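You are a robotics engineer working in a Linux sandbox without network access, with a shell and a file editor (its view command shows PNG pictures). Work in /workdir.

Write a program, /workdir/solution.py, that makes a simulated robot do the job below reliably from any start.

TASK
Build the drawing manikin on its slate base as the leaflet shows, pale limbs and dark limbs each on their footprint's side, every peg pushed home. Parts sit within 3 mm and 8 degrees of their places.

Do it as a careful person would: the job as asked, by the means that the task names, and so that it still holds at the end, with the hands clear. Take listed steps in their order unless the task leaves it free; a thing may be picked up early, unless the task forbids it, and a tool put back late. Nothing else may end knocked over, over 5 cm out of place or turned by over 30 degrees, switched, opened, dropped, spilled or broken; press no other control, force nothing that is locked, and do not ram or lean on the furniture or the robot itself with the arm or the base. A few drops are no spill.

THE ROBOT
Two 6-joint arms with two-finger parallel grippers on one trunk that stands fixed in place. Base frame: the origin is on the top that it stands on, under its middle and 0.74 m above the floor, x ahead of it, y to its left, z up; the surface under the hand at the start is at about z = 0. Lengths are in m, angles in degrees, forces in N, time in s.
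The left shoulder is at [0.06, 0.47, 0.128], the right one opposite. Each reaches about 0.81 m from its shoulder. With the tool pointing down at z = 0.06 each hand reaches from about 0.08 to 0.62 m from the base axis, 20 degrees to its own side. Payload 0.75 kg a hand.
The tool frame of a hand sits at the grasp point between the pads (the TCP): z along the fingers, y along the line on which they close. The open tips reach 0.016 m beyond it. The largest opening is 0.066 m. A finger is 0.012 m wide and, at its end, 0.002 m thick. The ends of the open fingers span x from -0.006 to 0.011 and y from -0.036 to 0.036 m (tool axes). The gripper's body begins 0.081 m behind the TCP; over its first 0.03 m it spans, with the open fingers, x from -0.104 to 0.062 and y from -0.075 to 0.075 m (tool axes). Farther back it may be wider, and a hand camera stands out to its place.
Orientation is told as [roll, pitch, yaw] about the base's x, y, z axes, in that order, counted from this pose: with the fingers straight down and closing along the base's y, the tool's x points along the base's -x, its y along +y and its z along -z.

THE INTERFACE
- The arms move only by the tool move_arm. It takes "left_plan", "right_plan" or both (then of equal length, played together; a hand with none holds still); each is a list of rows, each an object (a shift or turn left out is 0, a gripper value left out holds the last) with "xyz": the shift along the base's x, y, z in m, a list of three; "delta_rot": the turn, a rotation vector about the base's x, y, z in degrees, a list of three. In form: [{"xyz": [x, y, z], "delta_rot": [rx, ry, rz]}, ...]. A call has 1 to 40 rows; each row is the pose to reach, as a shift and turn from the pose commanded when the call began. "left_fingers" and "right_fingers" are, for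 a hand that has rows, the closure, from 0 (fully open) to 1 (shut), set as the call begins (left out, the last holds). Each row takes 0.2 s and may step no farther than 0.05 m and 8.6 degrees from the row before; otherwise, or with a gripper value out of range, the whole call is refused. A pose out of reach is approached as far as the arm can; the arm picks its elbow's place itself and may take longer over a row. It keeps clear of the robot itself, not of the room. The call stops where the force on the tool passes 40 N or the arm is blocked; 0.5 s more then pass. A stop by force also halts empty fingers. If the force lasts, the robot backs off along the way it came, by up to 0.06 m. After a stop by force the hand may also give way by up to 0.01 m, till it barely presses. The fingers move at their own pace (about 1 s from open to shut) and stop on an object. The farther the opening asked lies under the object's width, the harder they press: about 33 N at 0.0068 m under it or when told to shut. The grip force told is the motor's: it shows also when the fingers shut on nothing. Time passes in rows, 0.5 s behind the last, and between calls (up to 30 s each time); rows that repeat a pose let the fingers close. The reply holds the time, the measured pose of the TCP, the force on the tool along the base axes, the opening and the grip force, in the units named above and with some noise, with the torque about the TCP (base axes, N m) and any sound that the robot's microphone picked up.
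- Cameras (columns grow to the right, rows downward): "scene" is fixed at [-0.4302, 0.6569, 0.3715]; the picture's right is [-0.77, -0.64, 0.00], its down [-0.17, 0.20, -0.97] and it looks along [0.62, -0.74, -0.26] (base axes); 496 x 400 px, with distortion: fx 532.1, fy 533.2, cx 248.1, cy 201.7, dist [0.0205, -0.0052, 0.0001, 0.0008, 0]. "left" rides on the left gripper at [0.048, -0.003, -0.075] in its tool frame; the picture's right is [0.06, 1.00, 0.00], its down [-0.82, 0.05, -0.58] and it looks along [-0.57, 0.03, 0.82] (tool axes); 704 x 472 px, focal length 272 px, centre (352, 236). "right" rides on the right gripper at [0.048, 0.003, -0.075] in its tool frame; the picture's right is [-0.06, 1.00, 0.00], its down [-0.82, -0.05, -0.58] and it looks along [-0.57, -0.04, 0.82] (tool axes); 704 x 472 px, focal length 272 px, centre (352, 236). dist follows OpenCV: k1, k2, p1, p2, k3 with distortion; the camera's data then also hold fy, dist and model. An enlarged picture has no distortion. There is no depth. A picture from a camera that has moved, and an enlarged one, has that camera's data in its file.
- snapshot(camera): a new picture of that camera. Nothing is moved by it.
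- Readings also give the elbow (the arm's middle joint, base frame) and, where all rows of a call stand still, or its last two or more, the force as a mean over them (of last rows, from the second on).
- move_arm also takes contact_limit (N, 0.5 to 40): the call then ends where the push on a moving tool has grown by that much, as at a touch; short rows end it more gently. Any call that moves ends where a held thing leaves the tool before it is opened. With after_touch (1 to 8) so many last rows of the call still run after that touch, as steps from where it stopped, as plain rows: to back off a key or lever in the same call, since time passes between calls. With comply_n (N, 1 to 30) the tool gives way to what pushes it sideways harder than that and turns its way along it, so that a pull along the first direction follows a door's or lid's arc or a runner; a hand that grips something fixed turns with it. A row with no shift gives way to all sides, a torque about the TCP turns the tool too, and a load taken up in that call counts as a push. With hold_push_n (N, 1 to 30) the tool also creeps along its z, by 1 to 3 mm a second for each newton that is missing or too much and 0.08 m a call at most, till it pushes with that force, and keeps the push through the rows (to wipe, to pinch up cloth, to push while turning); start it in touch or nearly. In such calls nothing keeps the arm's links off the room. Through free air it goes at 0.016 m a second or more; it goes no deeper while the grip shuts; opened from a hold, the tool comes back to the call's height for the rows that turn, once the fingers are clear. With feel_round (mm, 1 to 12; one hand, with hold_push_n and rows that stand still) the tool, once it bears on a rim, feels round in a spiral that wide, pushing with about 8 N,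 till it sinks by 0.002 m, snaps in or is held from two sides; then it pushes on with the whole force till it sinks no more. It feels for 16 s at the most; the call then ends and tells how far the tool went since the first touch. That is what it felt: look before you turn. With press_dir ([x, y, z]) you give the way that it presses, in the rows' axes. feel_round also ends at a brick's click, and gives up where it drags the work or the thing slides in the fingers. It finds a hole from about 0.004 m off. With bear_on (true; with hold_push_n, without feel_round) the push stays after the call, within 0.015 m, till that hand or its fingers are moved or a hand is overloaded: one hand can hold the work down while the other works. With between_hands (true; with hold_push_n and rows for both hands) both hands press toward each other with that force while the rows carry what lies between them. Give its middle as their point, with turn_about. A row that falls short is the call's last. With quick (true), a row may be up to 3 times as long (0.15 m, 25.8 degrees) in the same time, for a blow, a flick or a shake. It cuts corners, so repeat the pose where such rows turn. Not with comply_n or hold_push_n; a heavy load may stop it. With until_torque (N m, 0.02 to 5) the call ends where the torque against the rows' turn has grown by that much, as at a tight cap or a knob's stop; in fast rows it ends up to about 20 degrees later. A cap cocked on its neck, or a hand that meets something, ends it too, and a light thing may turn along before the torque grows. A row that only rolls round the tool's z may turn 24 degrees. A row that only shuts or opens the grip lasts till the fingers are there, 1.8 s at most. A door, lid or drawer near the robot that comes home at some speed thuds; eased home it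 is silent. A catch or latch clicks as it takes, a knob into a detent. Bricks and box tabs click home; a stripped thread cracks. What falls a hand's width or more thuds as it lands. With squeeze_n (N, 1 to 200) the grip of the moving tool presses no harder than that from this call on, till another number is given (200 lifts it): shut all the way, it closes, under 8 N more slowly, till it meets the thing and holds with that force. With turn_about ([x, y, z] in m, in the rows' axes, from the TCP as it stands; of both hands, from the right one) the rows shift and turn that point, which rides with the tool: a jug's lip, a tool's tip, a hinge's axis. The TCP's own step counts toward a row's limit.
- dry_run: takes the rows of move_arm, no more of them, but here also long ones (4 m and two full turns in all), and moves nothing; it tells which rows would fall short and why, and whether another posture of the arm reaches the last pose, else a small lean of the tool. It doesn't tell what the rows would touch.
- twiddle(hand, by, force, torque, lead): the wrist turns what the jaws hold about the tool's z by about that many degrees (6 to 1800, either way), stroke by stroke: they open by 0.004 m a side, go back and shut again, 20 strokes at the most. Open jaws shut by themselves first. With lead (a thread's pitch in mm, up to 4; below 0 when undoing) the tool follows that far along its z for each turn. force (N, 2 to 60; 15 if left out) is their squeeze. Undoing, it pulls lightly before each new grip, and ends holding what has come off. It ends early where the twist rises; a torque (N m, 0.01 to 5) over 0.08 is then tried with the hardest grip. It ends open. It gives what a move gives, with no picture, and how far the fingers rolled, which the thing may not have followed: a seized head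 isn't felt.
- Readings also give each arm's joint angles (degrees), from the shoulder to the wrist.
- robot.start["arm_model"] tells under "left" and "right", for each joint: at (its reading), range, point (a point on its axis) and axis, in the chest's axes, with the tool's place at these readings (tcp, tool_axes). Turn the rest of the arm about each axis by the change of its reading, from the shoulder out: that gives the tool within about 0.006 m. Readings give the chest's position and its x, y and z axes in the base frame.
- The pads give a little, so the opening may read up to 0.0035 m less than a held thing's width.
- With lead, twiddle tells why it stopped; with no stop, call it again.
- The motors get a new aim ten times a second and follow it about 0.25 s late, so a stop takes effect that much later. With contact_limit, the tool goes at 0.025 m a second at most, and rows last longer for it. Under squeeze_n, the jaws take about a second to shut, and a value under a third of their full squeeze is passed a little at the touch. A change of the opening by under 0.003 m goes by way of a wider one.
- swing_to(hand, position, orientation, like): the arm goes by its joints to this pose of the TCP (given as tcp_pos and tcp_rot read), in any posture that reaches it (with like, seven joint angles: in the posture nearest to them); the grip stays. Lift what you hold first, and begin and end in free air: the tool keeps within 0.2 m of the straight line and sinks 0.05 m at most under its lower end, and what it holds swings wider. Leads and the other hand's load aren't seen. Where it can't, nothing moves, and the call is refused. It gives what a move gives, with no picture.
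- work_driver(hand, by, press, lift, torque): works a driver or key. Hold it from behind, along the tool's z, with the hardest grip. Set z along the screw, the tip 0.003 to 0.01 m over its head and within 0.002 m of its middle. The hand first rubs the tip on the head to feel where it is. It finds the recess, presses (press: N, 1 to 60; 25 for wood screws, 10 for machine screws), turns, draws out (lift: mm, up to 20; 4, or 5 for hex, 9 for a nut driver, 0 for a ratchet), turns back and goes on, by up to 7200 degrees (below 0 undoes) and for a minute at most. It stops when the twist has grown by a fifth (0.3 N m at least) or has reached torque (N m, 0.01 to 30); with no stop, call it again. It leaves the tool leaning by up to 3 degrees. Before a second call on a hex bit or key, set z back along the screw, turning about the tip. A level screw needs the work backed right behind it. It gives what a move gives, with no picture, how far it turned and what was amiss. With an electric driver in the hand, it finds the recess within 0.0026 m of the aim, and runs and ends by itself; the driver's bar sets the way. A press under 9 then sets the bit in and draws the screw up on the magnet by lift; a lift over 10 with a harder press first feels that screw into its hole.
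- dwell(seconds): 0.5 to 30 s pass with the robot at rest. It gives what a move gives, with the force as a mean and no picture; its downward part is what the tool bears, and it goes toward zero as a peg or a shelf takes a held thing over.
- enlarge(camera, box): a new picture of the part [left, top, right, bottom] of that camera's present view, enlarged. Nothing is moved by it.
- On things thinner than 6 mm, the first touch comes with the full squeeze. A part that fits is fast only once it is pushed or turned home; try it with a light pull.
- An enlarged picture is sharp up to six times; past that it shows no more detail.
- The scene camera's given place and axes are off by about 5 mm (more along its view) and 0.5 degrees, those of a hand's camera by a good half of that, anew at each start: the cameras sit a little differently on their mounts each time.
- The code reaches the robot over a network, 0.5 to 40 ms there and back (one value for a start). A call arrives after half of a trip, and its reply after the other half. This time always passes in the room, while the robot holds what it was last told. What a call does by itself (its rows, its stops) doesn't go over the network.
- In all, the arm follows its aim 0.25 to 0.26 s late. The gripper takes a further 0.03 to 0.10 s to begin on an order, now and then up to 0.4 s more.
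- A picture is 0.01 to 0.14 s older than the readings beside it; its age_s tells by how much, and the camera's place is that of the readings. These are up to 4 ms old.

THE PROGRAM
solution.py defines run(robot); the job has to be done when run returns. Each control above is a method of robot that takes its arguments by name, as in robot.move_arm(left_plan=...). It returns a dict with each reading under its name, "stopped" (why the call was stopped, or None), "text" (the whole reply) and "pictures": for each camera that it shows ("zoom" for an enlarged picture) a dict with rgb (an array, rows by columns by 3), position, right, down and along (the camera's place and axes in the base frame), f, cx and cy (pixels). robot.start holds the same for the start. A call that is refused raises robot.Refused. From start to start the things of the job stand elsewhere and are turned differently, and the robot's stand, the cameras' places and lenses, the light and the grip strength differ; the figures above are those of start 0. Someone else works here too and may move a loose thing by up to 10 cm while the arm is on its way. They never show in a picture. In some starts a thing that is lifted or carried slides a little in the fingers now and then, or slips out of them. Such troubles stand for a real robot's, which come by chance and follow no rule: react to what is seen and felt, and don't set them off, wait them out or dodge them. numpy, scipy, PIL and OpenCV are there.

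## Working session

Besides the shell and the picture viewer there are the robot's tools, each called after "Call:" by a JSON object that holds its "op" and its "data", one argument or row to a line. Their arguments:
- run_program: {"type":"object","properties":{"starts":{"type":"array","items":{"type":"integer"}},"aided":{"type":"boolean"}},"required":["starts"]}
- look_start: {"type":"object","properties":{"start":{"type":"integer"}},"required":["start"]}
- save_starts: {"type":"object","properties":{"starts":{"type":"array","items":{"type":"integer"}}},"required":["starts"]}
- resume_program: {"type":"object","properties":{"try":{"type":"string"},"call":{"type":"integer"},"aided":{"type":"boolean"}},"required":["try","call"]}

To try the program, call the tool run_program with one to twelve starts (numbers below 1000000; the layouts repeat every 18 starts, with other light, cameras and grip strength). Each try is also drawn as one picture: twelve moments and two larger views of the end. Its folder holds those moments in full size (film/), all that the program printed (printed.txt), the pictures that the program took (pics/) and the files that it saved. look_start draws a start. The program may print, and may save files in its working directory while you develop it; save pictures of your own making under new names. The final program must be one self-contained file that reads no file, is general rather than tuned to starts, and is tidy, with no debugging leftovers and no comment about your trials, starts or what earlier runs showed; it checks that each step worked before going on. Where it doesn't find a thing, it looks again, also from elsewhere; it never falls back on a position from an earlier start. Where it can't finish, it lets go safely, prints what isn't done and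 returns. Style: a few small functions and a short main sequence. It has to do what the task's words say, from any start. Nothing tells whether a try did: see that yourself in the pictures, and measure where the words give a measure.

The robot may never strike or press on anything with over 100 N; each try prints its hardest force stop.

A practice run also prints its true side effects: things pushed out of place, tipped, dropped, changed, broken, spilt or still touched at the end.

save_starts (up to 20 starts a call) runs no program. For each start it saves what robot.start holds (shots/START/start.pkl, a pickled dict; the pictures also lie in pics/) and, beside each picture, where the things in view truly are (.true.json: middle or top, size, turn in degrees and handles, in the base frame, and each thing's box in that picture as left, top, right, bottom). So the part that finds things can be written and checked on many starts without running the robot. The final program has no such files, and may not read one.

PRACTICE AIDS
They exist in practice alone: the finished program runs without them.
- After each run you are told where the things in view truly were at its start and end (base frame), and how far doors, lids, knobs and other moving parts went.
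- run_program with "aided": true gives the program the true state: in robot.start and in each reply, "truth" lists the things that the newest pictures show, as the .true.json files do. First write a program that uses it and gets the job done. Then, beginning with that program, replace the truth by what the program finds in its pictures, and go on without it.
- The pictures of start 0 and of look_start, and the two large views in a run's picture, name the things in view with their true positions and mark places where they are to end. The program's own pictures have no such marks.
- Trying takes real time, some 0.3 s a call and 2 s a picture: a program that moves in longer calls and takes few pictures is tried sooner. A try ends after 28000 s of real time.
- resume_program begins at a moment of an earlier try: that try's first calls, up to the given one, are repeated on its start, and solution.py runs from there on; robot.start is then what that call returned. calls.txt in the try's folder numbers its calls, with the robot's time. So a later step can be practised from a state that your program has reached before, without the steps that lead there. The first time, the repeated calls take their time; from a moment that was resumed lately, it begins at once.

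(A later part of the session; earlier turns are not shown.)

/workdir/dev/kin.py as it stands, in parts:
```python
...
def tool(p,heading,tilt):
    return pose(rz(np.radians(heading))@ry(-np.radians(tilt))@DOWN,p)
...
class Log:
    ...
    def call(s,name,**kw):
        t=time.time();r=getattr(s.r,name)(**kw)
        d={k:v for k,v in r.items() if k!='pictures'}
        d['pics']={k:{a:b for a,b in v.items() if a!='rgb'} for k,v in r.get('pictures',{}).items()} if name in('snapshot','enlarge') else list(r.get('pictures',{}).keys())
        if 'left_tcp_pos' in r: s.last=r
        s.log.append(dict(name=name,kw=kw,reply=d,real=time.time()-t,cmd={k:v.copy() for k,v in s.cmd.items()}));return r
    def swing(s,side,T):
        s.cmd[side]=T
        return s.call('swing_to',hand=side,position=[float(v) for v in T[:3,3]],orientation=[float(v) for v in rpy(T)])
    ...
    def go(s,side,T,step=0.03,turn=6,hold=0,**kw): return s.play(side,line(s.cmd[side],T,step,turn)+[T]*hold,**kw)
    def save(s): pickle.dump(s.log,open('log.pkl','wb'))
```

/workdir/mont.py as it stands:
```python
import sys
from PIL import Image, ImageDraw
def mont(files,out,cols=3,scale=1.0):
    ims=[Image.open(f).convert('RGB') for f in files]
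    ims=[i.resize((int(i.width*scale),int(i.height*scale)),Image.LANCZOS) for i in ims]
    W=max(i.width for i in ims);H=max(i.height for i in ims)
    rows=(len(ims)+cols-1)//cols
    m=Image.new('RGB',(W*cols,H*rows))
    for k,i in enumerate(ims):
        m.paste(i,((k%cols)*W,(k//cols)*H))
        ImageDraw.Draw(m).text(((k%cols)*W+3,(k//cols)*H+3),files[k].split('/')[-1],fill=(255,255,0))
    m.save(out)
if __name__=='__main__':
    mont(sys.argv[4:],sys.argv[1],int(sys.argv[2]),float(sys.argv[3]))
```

View /tmp/a.png

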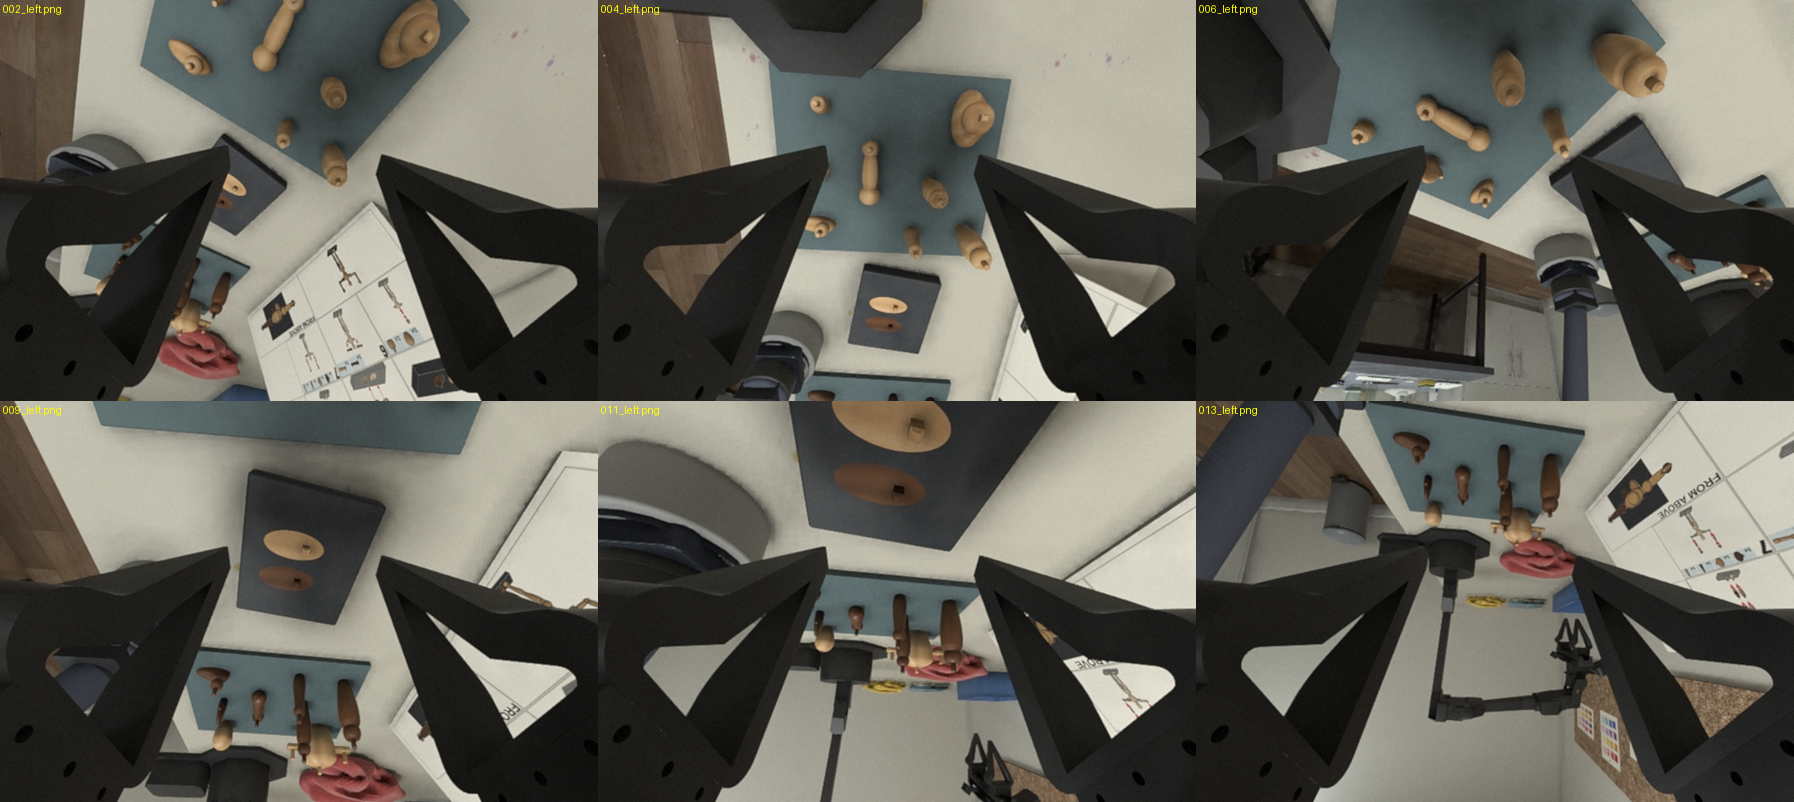

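View /tmp/b.png

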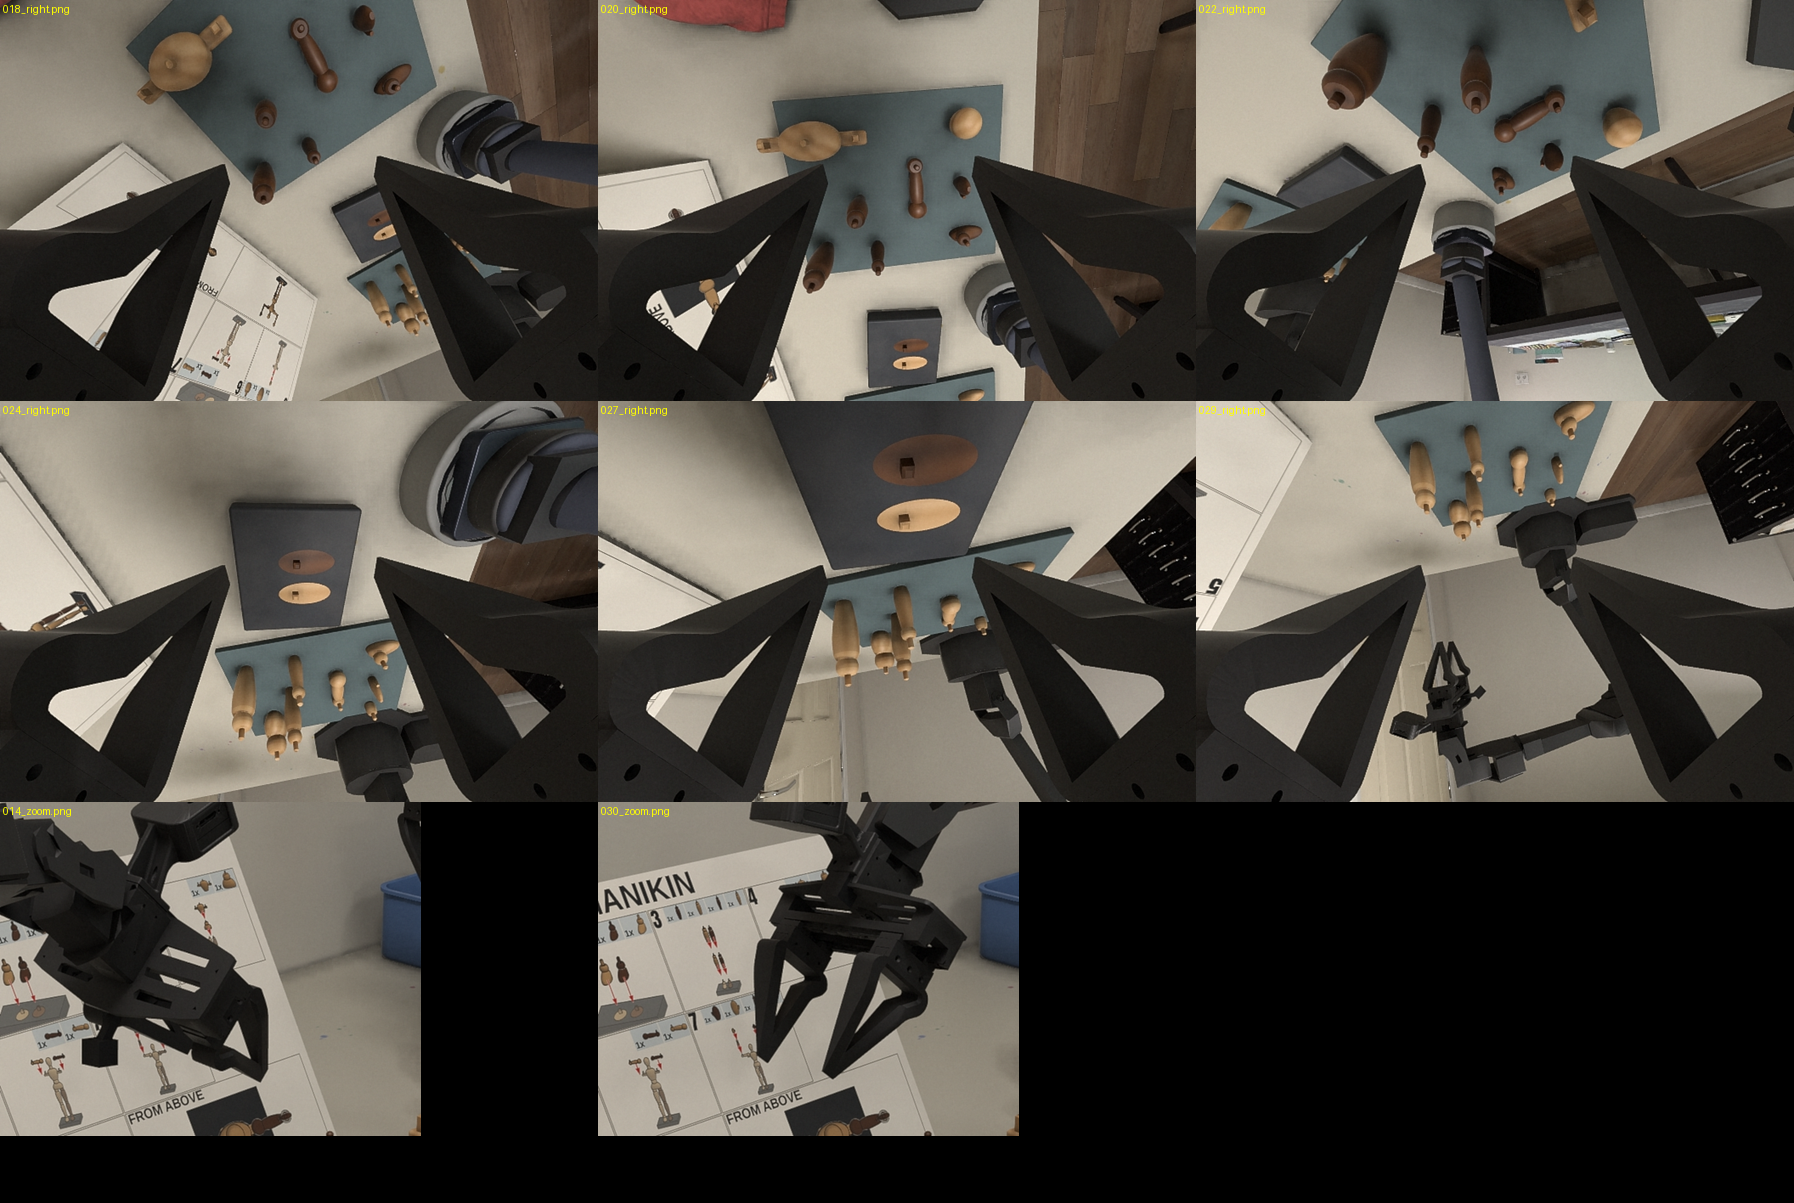

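```bash
cd /workdir; cat >> dev/kin.py <<'EOF'
def proj(c,P):
    d=np.atleast_2d(P)-np.array(c['position']);z=d@np.array(c['along'])
    return np.stack([c['cx']+c['f']*(d@np.array(c['right']))/z,c['cy']+c['f']*(d@np.array(c['down']))/z],1),z
EOF
cat > dev/e3.py <<'EOF'
def run(robot):
    L=Log(robot)
    th={t['name']:t for t in robot.start['truth']}
    def shots(side,names,zoom=None):
        r=L.call('snapshot',camera=side);c=r['pictures'][side]
        th.update({t['name']:t for t in r['truth']})
        for n,t in th.items():
            if not any(k in n for k in names): continue
            uv,z=proj(c,t['centre']);u,v=uv[0]
            if z[0]<0.03: continue
            h=max(t['size'])*c['f']/z[0]/2+(22 if side!='scene' else 6)
            h=max(h,c['rgb'].shape[0]/12)
            w=h*c['rgb'].shape[1]/c['rgb'].shape[0]
            if u-w<0 or v-h<0 or u+w>c['rgb'].shape[1] or v+h>c['rgb'].shape[0]: continue
            L.call('enlarge',camera=side,box=[int(u-w),int(v-h),int(u+w),int(v+h)]);L.log[-1]['what']=n
    sets={'left':['pale','pelvis','neck'],'right':['dark','chest','head']}
    for side,other,s,ym in (('left','right',1,0.265),('right','left',-1,-0.19)):
        L.swing(side,tool([0.15,ym,0.22],-90*s,-20));shots(side,sets[side]+['base'])
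        L.swing(side,tool([0.16,0.066+0.05*s,0.14],-90*s,0));shots(side,['base'])
        L.swing(side,tool([0.13,0.066-0.09*s,0.16],-110*s,35))
        L.go(side,tool([0.125,0.066-0.09*s,0.06],-110*s,35));shots(side,sets[other]+['base'])
        L.go(side,tool([0.13,0.066-0.09*s,0.18],-110*s,35))
        L.swing(side,tool([0.31,ym+0.06*s,0.2],-170*s,35))
        L.go(side,tool([0.31,ym+0.06*s,0.07],-170*s,35));shots(side,sets[side])
        L.go(side,tool([0.31,ym+0.06*s,0.2],-170*s,35))
        L.swing(side,tool([0.3,0.4*s,0.25],0,0))
    shots('scene',['manikin'])
    L.save()
EOF
cat dev/kin.py dev/e3.py > solution.py
```

```text
(no output)
```

Call:
{"op": "run_program", "data": {
  "starts": [9],
  "aided": true
}}

```text
start 9: the program ran to its end; ended at 32 s after 90 calls; force stops 0; side effects: none; picture: runs/006_start9/film.png
truly, at the start (base frame, m): manikin base middle [0.154, 0.066, 0.015], turned -99.0 degrees; pale manikin upper arm middle [0.116, 0.267, 0.022], turned 90.0 degrees; pale manikin forearm middle [0.171, 0.193, 0.042], turned -90.0 degrees; pale manikin hand middle [0.061, 0.265, 0.028], turned -90.0 degrees; dark manikin upper arm middle [0.107, -0.186, 0.022], turned -93.0 degrees; dark manikin forearm middle [0.166, -0.116, 0.042], turned -93.0 degrees; dark manikin hand middle [0.052, -0.181, 0.028], turned 87.0 degrees; manikin pelvis middle [0.221, 0.333, 0.039], turned -90.0 degrees; pale manikin foot middle [0.051, 0.198, 0.027], turned -90.0 degrees; pale manikin shin middle [0.186, 0.258, 0.051], turned -90.0 degrees; pale manikin thigh middle [0.236, 0.198, 0.053], turned -90.0 degrees; dark manikin foot middle [0.045, -0.114, 0.027], turned -93.0 degrees; dark manikin shin middle [0.177, -0.181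, 0.051], turned -93.0 degrees; dark manikin thigh middle [0.23, -0.124, 0.053], turned -93.0 degrees; manikin chest middle [0.208, -0.258, 0.045], turned -3.0 degrees; manikin neck middle [0.061, 0.338, 0.023], turned -90.0 degrees
truly, at the end (base frame, m): manikin base middle [0.154, 0.066, 0.015], turned -99.0 degrees; pale manikin upper arm middle [0.116, 0.267, 0.022], turned 90.0 degrees; pale manikin forearm middle [0.171, 0.193, 0.042], turned -90.0 degrees; pale manikin hand middle [0.061, 0.265, 0.028], turned -90.0 degrees; dark manikin upper arm middle [0.107, -0.186, 0.022], turned -93.0 degrees; dark manikin forearm middle [0.166, -0.116, 0.042], turned -93.0 degrees; dark manikin hand middle [0.052, -0.181, 0.028], turned 87.0 degrees; manikin pelvis middle [0.221, 0.333, 0.039], turned -90.0 degrees; pale manikin foot middle [0.051, 0.198, 0.027], turned -90.0 degrees; pale manikin shin middle [0.186, 0.258, 0.051], turned -90.0 degrees; pale manikin thigh middle [0.236, 0.198, 0.053], turned -90.0 degrees; dark manikin foot middle [0.045, -0.114, 0.027], turned -93.0 degrees; dark manikin shin middle [0.177, -0.181, 0.051], turned -93.0 degrees; dark manikin thigh middle [0.23, -0.124, 0.053], turned -93.0 degrees; manikin chest middle [0.208, -0.258, 0.045], turned -3.0 degrees; manikin neck middle [0.061, 0.338, 0.023], turned -90.0 degrees
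```

```bash
cd /workdir; d=$(ls -d runs/* | tail -1); ls $d/pics/*zoom.png | wc -l;  python3 mont.py /tmp/a.png 9 0.3 $d/pics/*zoom.png; cat $d/printed.txt
```

```text
63
```

View /tmp/a.png

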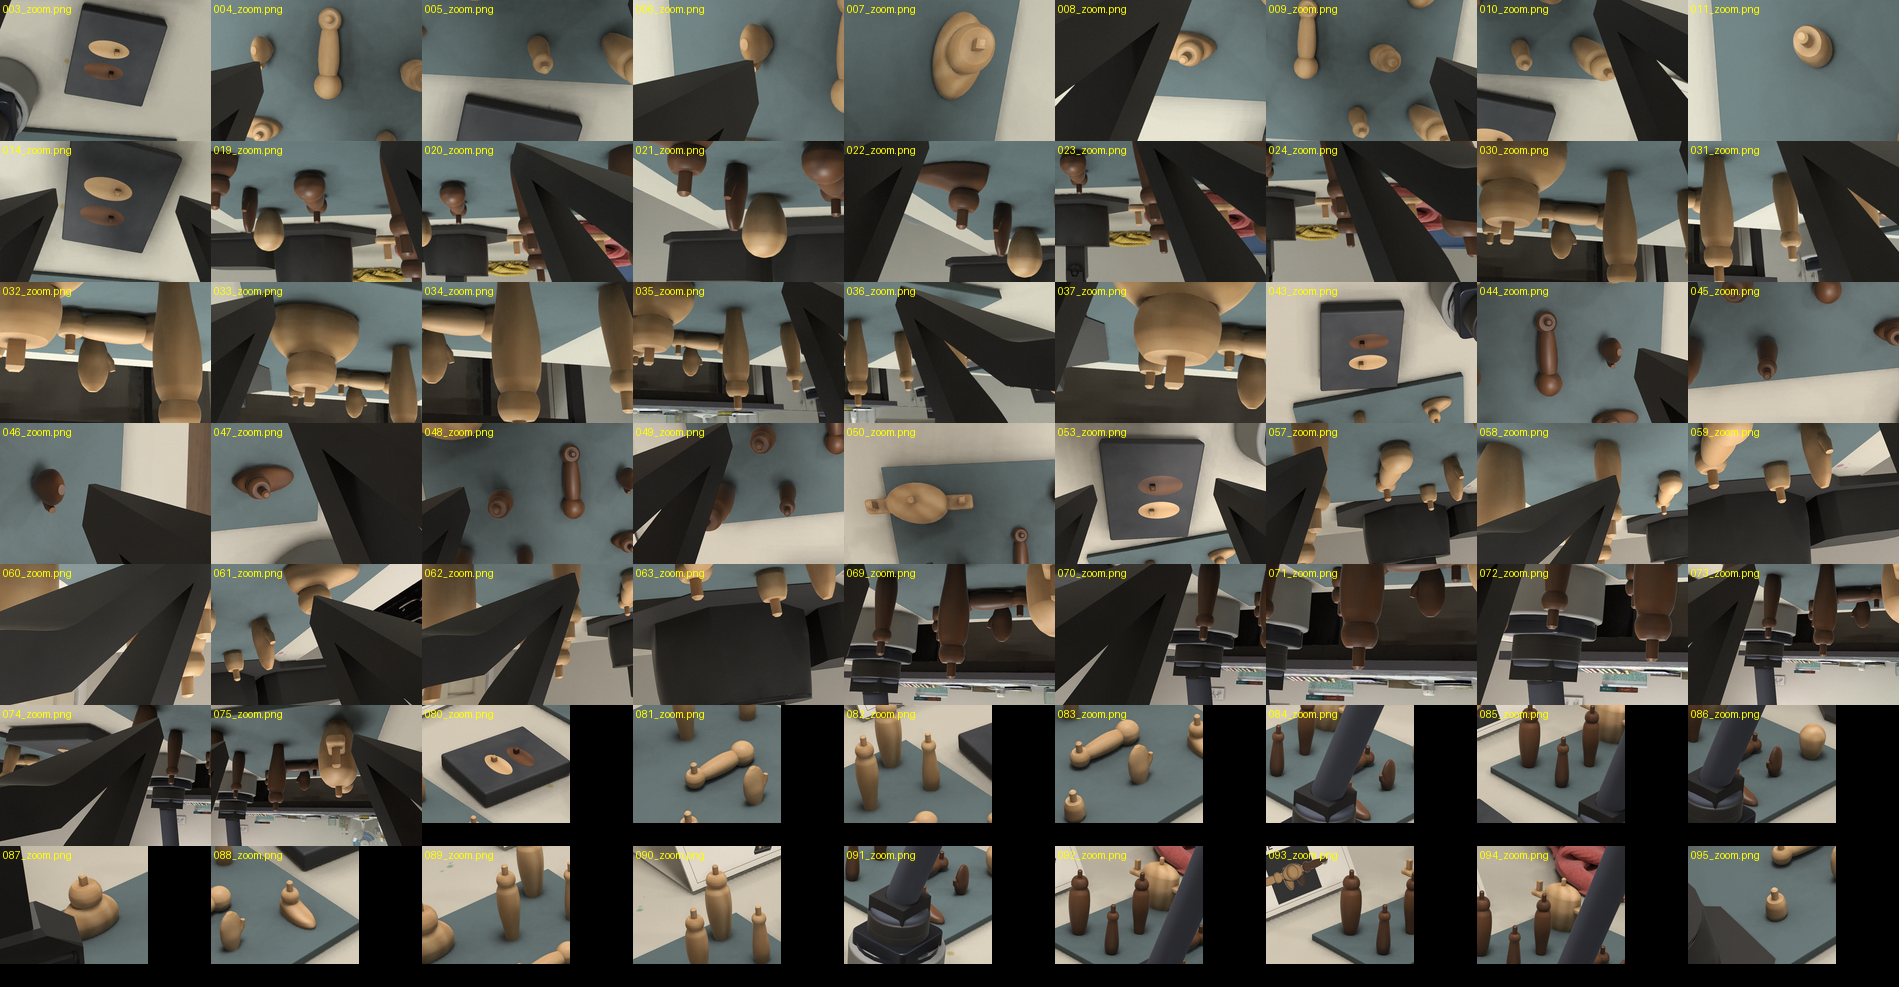

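```bash
cd /workdir; cat > dev/e4.py <<'EOF'
def run(robot):
    L=Log(robot)
    th={t['name']:t for t in robot.start['truth']}
    c=robot.start['pictures']['scene']
    done=set()
    while set(th)-done:
        n=sorted(set(th)-done)[0];t=th[n];done.add(n)
        uv,z=proj(c,t['centre']);u,v=uv[0]
        h=max(max(t['size'])*c['f']/z[0]/2+6,c['rgb'].shape[0]/12)
        w=h*c['rgb'].shape[1]/c['rgb'].shape[0]
        if u-w<0 or v-h<0 or u+w>c['rgb'].shape[1] or v+h>c['rgb'].shape[0]: continue
        r=L.call('enlarge',camera='scene',box=[int(u-w),int(v-h),int(u+w),int(v+h)]);L.log[-1]['what']=n
        th.update({t['name']:t for t in r['truth']})
    L.save()
EOF
cat dev/kin.py dev/e4.py > solution.py
```

```text
(no output)
```

Call:
{"op": "run_program", "data": {
  "starts": [2,4,8],
  "aided": true
}}

```text
start 2: the program ran to its end; ended at 1 s after 16 calls; force stops 0; side effects: none; picture: runs/007_start2/film.png
truly, at the start (base frame, m): manikin base middle [0.158, -0.058, 0.015], turned -89.0 degrees; pale manikin upper arm middle [0.127, 0.187, 0.022], turned 99.0 degrees; pale manikin forearm middle [0.192, 0.122, 0.042], turned -81.0 degrees; pale manikin hand middle [0.073, 0.176, 0.028], turned -81.0 degrees; dark manikin upper arm middle [0.119, -0.273, 0.022], turned -94.0 degrees; dark manikin forearm middle [0.179, -0.204, 0.042], turned -94.0 degrees; dark manikin hand middle [0.064, -0.267, 0.028], turned 86.0 degrees; manikin pelvis middle [0.22, 0.268, 0.039], turned -81.0 degrees; pale manikin foot middle [0.073, 0.109, 0.027], turned -81.0 degrees; pale manikin shin middle [0.197, 0.189, 0.051], turned -81.0 degrees; pale manikin thigh middle [0.256, 0.137, 0.053], turned -81.0 degrees; dark manikin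 foot middle [0.059, -0.199, 0.027], turned -94.0 degrees; dark manikin shin middle [0.189, -0.27, 0.051], turned -94.0 degrees; dark manikin thigh middle [0.244, -0.214, 0.053], turned -94.0 degrees; manikin chest middle [0.218, -0.347, 0.045], turned -4.0 degrees; manikin neck middle [0.062, 0.249, 0.023], turned -81.0 degrees
truly, at the end (base frame, m): manikin base middle [0.158, -0.058, 0.015], turned -89.0 degrees; pale manikin upper arm middle [0.127, 0.187, 0.022], turned 99.0 degrees; pale manikin forearm middle [0.192, 0.122, 0.042], turned -81.0 degrees; pale manikin hand middle [0.073, 0.176, 0.028], turned -81.0 degrees; dark manikin upper arm middle [0.119, -0.273, 0.022], turned -94.0 degrees; dark manikin forearm middle [0.179, -0.204, 0.042], turned -94.0 degrees; dark manikin hand middle [0.064, -0.267, 0.028], turned 86.0 degrees; manikin pelvis middle [0.22, 0.268, 0.039], turned -81.0 degrees; pale manikin foot middle [0.073, 0.109, 0.027], turned -81.0 degrees; pale manikin shin middle [0.197, 0.189, 0.051], turned -81.0 degrees; pale manikin thigh middle [0.256, 0.137, 0.053], turned -81.0 degrees; dark manikin foot middle [0.059, -0.199, 0.027], turned -94.0 degrees; dark manikin shin middle [0.189, -0.27, 0.051], turned -94.0 degrees; dark manikin thigh middle [0.244, -0.214, 0.053], turned -94.0 degrees; manikin chest middle [0.218, -0.347, 0.045], turned -4.0 degrees; manikin neck middle [0.062, 0.249, 0.023], turned -81.0 degrees

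start 4: the program ran to its end; ended at 0 s after 16 calls; force stops 0; side effects: none; picture: runs/007_start4/film.png
truly, at the start (base frame, m): manikin base middle [0.17, 0.041, 0.015], turned -73.0 degrees; pale manikin upper arm middle [0.1, 0.257, 0.022], turned 89.0 degrees; pale manikin forearm middle [0.153, 0.182, 0.042], turned -91.0 degrees; pale manikin hand middle [0.045, 0.257, 0.028], turned -91.0 degrees; dark manikin upper arm middle [0.148, -0.207, 0.022], turned -83.0 degrees; dark manikin forearm middle [0.193, -0.127, 0.042], turned -83.0 degrees; dark manikin hand middle [0.093, -0.213, 0.028], turned 97.0 degrees; manikin pelvis middle [0.207, 0.321, 0.039], turned -91.0 degrees; pale manikin foot middle [0.033, 0.19, 0.027], turned -91.0 degrees; pale manikin shin middle [0.17, 0.246, 0.051], turned -91.0 degrees; pale manikin thigh middle [0.218, 0.185, 0.053], turned -91.0 degrees; dark manikin foot middle [0.075, -0.147, 0.027], turned -83.0 degrees; dark manikin shin middle [0.216, -0.19, 0.051], turned -83.0 degrees; dark manikin thigh middle [0.258, -0.124, 0.053], turned -83.0 degrees; manikin chest middle [0.26, -0.26, 0.045], turned 7.0 degrees; manikin neck middle [0.047, 0.33, 0.023], turned -91.0 degrees
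truly, at the end (base frame, m): manikin base middle [0.17, 0.041, 0.015], turned -73.0 degrees; pale manikin upper arm middle [0.1, 0.257, 0.022], turned 89.0 degrees; pale manikin forearm middle [0.153, 0.182, 0.042], turned -91.0 degrees; pale manikin hand middle [0.045, 0.257, 0.028], turned -91.0 degrees; dark manikin upper arm middle [0.148, -0.207, 0.022], turned -83.0 degrees; dark manikin forearm middle [0.193, -0.127, 0.042], turned -83.0 degrees; dark manikin hand middle [0.093, -0.213, 0.028], turned 97.0 degrees; manikin pelvis middle [0.207, 0.321, 0.039], turned -91.0 degrees; pale manikin foot middle [0.033, 0.19, 0.027], turned -91.0 degrees; pale manikin shin middle [0.17, 0.246, 0.051], turned -91.0 degrees; pale manikin thigh middle [0.218, 0.185, 0.053], turned -91.0 degrees; dark manikin foot middle [0.075, -0.147, 0.027], turned -83.0 degrees; dark manikin shin middle [0.216, -0.19, 0.051], turned -83.0 degrees; dark manikin thigh middle [0.258, -0.124, 0.053], turned -83.0 degrees; manikin chest middle [0.26, -0.26, 0.045], turned 7.0 degrees; manikin neck middle [0.047, 0.33, 0.023], turned -91.0 degrees

start 8: the program ran to its end; ended at 0 s after 16 calls; force stops 0; side effects: none; picture: runs/007_start8/film.png
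truly, at the start (base frame, m): manikin base middle [0.176, 0.009, 0.015], turned -107.0 degrees; pale manikin upper arm middle [0.11, 0.235, 0.022], turned 96.0 degrees; pale manikin forearm middle [0.172, 0.167, 0.042], turned -84.0 degrees; pale manikin hand middle [0.056, 0.228, 0.028], turned -84.0 degrees; dark manikin upper arm middle [0.131, -0.204, 0.022], turned -95.0 degrees; dark manikin forearm middle [0.192, -0.135, 0.042], turned -95.0 degrees; dark manikin hand middle [0.076, -0.198, 0.028], turned 85.0 degrees; manikin pelvis middle [0.208, 0.311, 0.039], turned -84.0 degrees; pale manikin foot middle [0.053, 0.16, 0.027], turned -84.0 degrees; pale manikin shin middle [0.181, 0.233, 0.051], turned -84.0 degrees; pale manikin thigh middle [0.237, 0.178, 0.053], turned -84.0 degrees; dark manikin foot middle [0.072, -0.13, 0.027], turned -95.0 degrees; dark manikin shin middle [0.201, -0.201, 0.051], turned -95.0 degrees; dark manikin thigh middle [0.256, -0.145, 0.053], turned -95.0 degrees; manikin chest middle [0.23, -0.279, 0.045], turned -5.0 degrees; manikin neck middle [0.048, 0.3, 0.023], turned -84.0 degrees
truly, at the end (base frame, m): manikin base middle [0.176, 0.009, 0.015], turned -107.0 degrees; pale manikin upper arm middle [0.11, 0.235, 0.022], turned 96.0 degrees; pale manikin forearm middle [0.172, 0.167, 0.042], turned -84.0 degrees; pale manikin hand middle [0.056, 0.228, 0.028], turned -84.0 degrees; dark manikin upper arm middle [0.131, -0.204, 0.022], turned -95.0 degrees; dark manikin forearm middle [0.192, -0.135, 0.042], turned -95.0 degrees; dark manikin hand middle [0.076, -0.198, 0.028], turned 85.0 degrees; manikin pelvis middle [0.208, 0.311, 0.039], turned -84.0 degrees; pale manikin foot middle [0.053, 0.16, 0.027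], turned -84.0 degrees; pale manikin shin middle [0.181, 0.233, 0.051], turned -84.0 degrees; pale manikin thigh middle [0.237, 0.178, 0.053], turned -84.0 degrees; dark manikin foot middle [0.072, -0.13, 0.027], turned -95.0 degrees; dark manikin shin middle [0.201, -0.201, 0.051], turned -95.0 degrees; dark manikin thigh middle [0.256, -0.145, 0.053], turned -95.0 degrees; manikin chest middle [0.23, -0.279, 0.045], turned -5.0 degrees; manikin neck middle [0.048, 0.3, 0.023], turned -84.0 degrees
```

```bash
cd /workdir; ls runs; cat > dev/data.py <<'EOF'
import pickle,glob,json,numpy as np,cv2,os
def load(run):
    """pictures of a run in call order, joined with the log"""
    L=pickle.load(open(run+'/log.pkl','rb'))
    files=[f for f in sorted(glob.glob(run+'/pics/*.png'),key=lambda f:int(os.path.basename(f).split('_')[0])) if not os.path.basename(f).startswith('000')]
    out=[];k=0;last=None;truth={}
    for l in L:
        r=l['reply']
        if 'left_tcp_pos' in r: last=r
        for t in r.get('truth',[]): truth[t['name']]=t
        if l['name'] in('snapshot','enlarge'):
            c=dict(list(r['pics'].values())[0]);c['file']=files[k];k+=1
            c['rgb']=cv2.imread(c['file'])[:,:,::-1].copy();c['cam']=l['kw']['camera'];c['what']=l.get('what');c['last']=last;c['kind']=l['name'];c['truth']=dict(truth);c['cmd']=l['cmd']
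            out.append(c)
    return out,truth
EOF
python3 - <<'EOF'
import sys;sys.path.insert(0,'dev')
from kin import *;from data import *
def rect(c,t,W=80,H=100,s=6):
    C=np.array(c['position']);P=np.array(t['centre']);P[2]=t['foot_top_z'][0]
    d=P-C;d[2]=0;d/=np.linalg.norm(d);e=np.array([d[1],-d[0],0])
    a,b=np.meshgrid((np.arange(W*s)/s-W/2)/1000,(H-10-np.arange(H*s)/s)/1000)
    X=P+a[...,None]*e+b[...,None]*np.array([0,0,1.])
    uv,_=proj(c,X.reshape(-1,3));uv=uv.reshape(H*s,W*s,2).astype('f4')
    im=cv2.remap(c['rgb'],uv[...,0],uv[...,1],cv2.INTER_CUBIC)
    im=(255*(im/255.)**0.7).astype('u1')
    for y in range(0,H,10):
        for x in range(0,W,10): cv2.drawMarker(im,(x*s,y*s),(0,255,255),0,5)
        cv2.putText(im,str(H-10-y),(2,y*s+4),0,0.4,(255,255,0))
    cv2.putText(im,'az %.0f el %.0f'%(np.degrees(np.arctan2(d[1],d[0]))-t['yaw'],np.degrees(np.arctan2(C[2]-P[2],np.linalg.norm((P-C)[:2])))),(40,14),0,0.5,(255,255,0))
    return im
rows=[]
r2,t2=load(glob.glob('runs/007*start2')[0]);r4,t4=load(glob.glob('runs/00*start4')[0]);r8,t8=load(glob.glob('runs/00*start8')[0])
def g(r,t,n,**k): return rect([c for c in r if c['what']==n][0],t[n],**k)
a=np.hstack([g(r2,t2,'pale manikin shin',W=40,H=110),g(r4,t4,'dark manikin thigh',W=60,H=110),g(r2,t2,'pale manikin forearm',W=40,H=110),g(r4,t4,'manikin chest',W=120,H=110),g(r4,t4,'manikin head',W=60,H=110)])
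b=np.hstack([g(r2,t2,'manikin pelvis',W=80,H=80),g(r2,t2,'pale manikin foot',W=60,H=80),g(r2,t2,'pale manikin upper arm',W=80,H=80),g(r2,t2,'manikin neck',W=40,H=80),g(r4,t4,'dark manikin foot',W=60,H=80)])
cv2.imwrite('/tmp/a.png',np.vstack([a,b])[:,:,::-1])
ims=[cv2.imread(f'runs/006_start9/pics/{k:03d}_zoom.png')[::-1,::-1] for k in (33,37,32,22,50,21)]
cv2.imwrite('/tmp/b.png',cv2.resize(np.vstack([np.hstack(ims[:3]),np.hstack(ims[3:])]),None,fx=.85,fy=.85,interpolation=cv2.INTER_AREA))
EOF
```

```text
002_start9
003_start9
004_start9
005_start9
006_start9
007_start2
007_start4
007_start8Traceback (most recent call last):
  File "<stdin>", line 19, in <module>
  File "<stdin>", line 18, in g
IndexError: list index out of range
```

View /tmp/a.png

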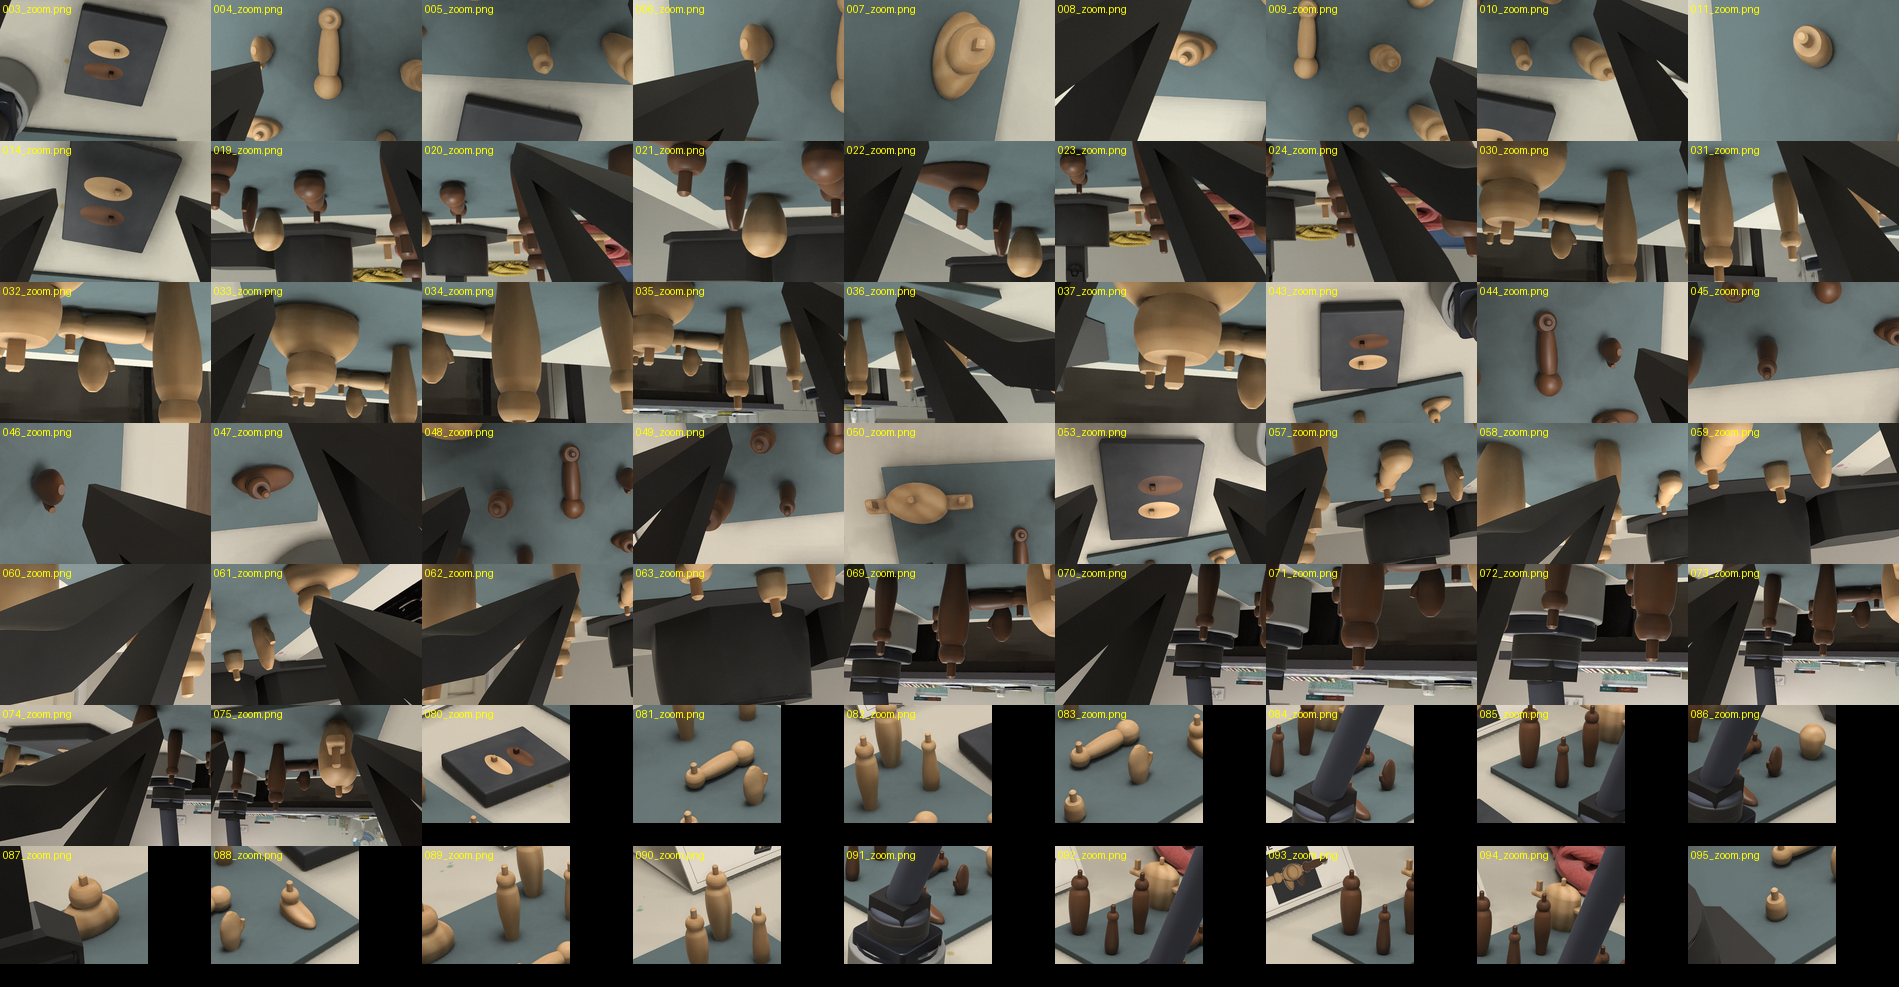

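View /tmp/b.png

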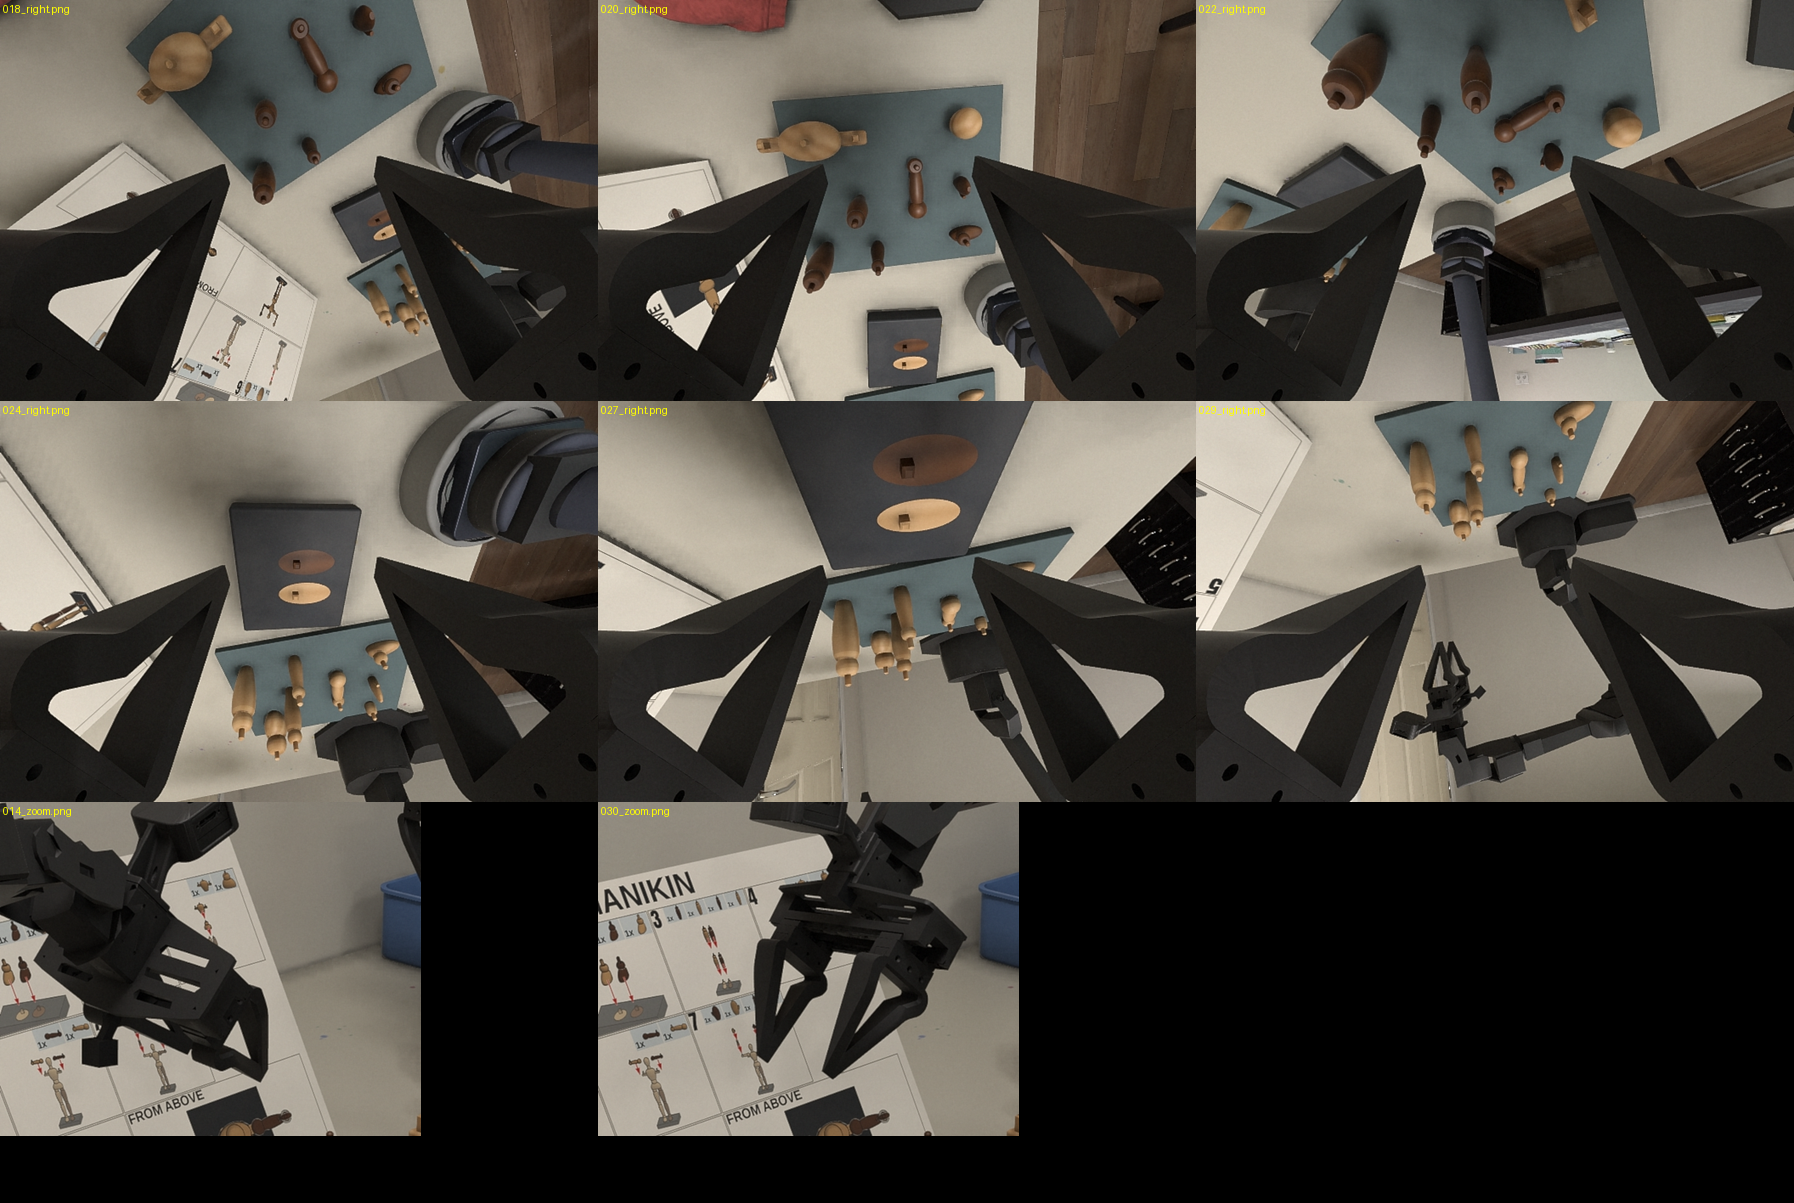

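```bash
cd /workdir; rm -f /tmp/a.png /tmp/b.png; cat >> dev/data.py <<'EOF'
def add_head(t):
    if 'manikin head' in t or 'dark manikin forearm' not in t: return t
    f=t['dark manikin forearm'];a=np.radians(f['yaw']+90);d=np.array([[np.cos(a),-np.sin(a)],[np.sin(a),np.cos(a)]])@[-0.11,-0.145]
    t['manikin head']=dict(name='manikin head',centre=[f['centre'][0]+d[0],f['centre'][1]+d[1],0.031],size=[.032,.032,.044],yaw=f['yaw'],tilt=0,foot_top_z=[0.009,0.053]);return t
EOF
cat > dev/rect.py <<'EOF'
import sys;sys.path.insert(0,'dev')
from kin import *;from data import *
def rect(c,t,W=80,H=100,s=6):
    C=np.array(c['position']);P=np.array(t['centre']);P[2]=t['foot_top_z'][0]
    d=P-C;d[2]=0;d/=np.linalg.norm(d);e=np.array([d[1],-d[0],0])
    a,b=np.meshgrid((np.arange(W*s)/s-W/2)/1000,(H-20-np.arange(H*s)/s)/1000)
    X=P+a[...,None]*e+b[...,None]*np.array([0,0,1.])
    uv,_=proj(c,X.reshape(-1,3));uv=uv.reshape(H*s,W*s,2).astype('f4')
    im=cv2.remap(c['rgb'],uv[...,0],uv[...,1],cv2.INTER_CUBIC)
    im=(255*(im/255.)**0.7).astype('u1')
    for y in range(0,H,10):
        for x in range(0,W,10): cv2.drawMarker(im,(x*s,y*s),(0,255,255),0,5)
        cv2.putText(im,str(H-20-y),(2,y*s+4),0,0.4,(255,255,0))
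    cv2.putText(im,'az %.0f el %.0f'%(np.degrees(np.arctan2(d[1],d[0]))-t['yaw'],np.degrees(np.arctan2(C[2]-P[2],np.linalg.norm((P-C)[:2])))),(40,14),0,0.5,(255,255,0))
    return im
r2,t2=load('runs/007_start2');r4,t4=load('runs/007_start4');r8,t8=load('runs/007_start8')
add_head(t4);add_head(t8)
def g(r,t,n,**k): return rect(min(r,key=lambda c:np.linalg.norm(proj(c,t[n]['centre'])[0][0]-[248,200])),t[n],**k)
a=np.hstack([g(r8,t8,'dark manikin shin',W=40,H=120),g(r4,t4,'dark manikin thigh',W=60,H=120),g(r2,t2,'pale manikin forearm',W=40,H=120),g(r4,t4,'manikin chest',W=120,H=120),g(r4,t4,'manikin head',W=60,H=120)])
b=np.hstack([g(r2,t2,'manikin pelvis',W=80,H=90),g(r2,t2,'pale manikin foot',W=60,H=90),g(r2,t2,'pale manikin upper arm',W=80,H=90),g(r2,t2,'manikin neck',W=40,H=90),g(r4,t4,'dark manikin foot',W=60,H=90)])
cv2.imwrite('/tmp/a.png',np.vstack([a,b])[:,:,::-1])
ims=[cv2.imread(f'runs/006_start9/pics/{k:03d}_zoom.png')[::-1,::-1] for k in (33,37,32,22,50,21)]
cv2.imwrite('/tmp/b.png',cv2.resize(np.vstack([np.hstack(ims[:3]),np.hstack(ims[3:])]),None,fx=.85,fy=.85,interpolation=cv2.INTER_AREA))
EOF
python3 dev/rect.py
```

```text
(no output)
```

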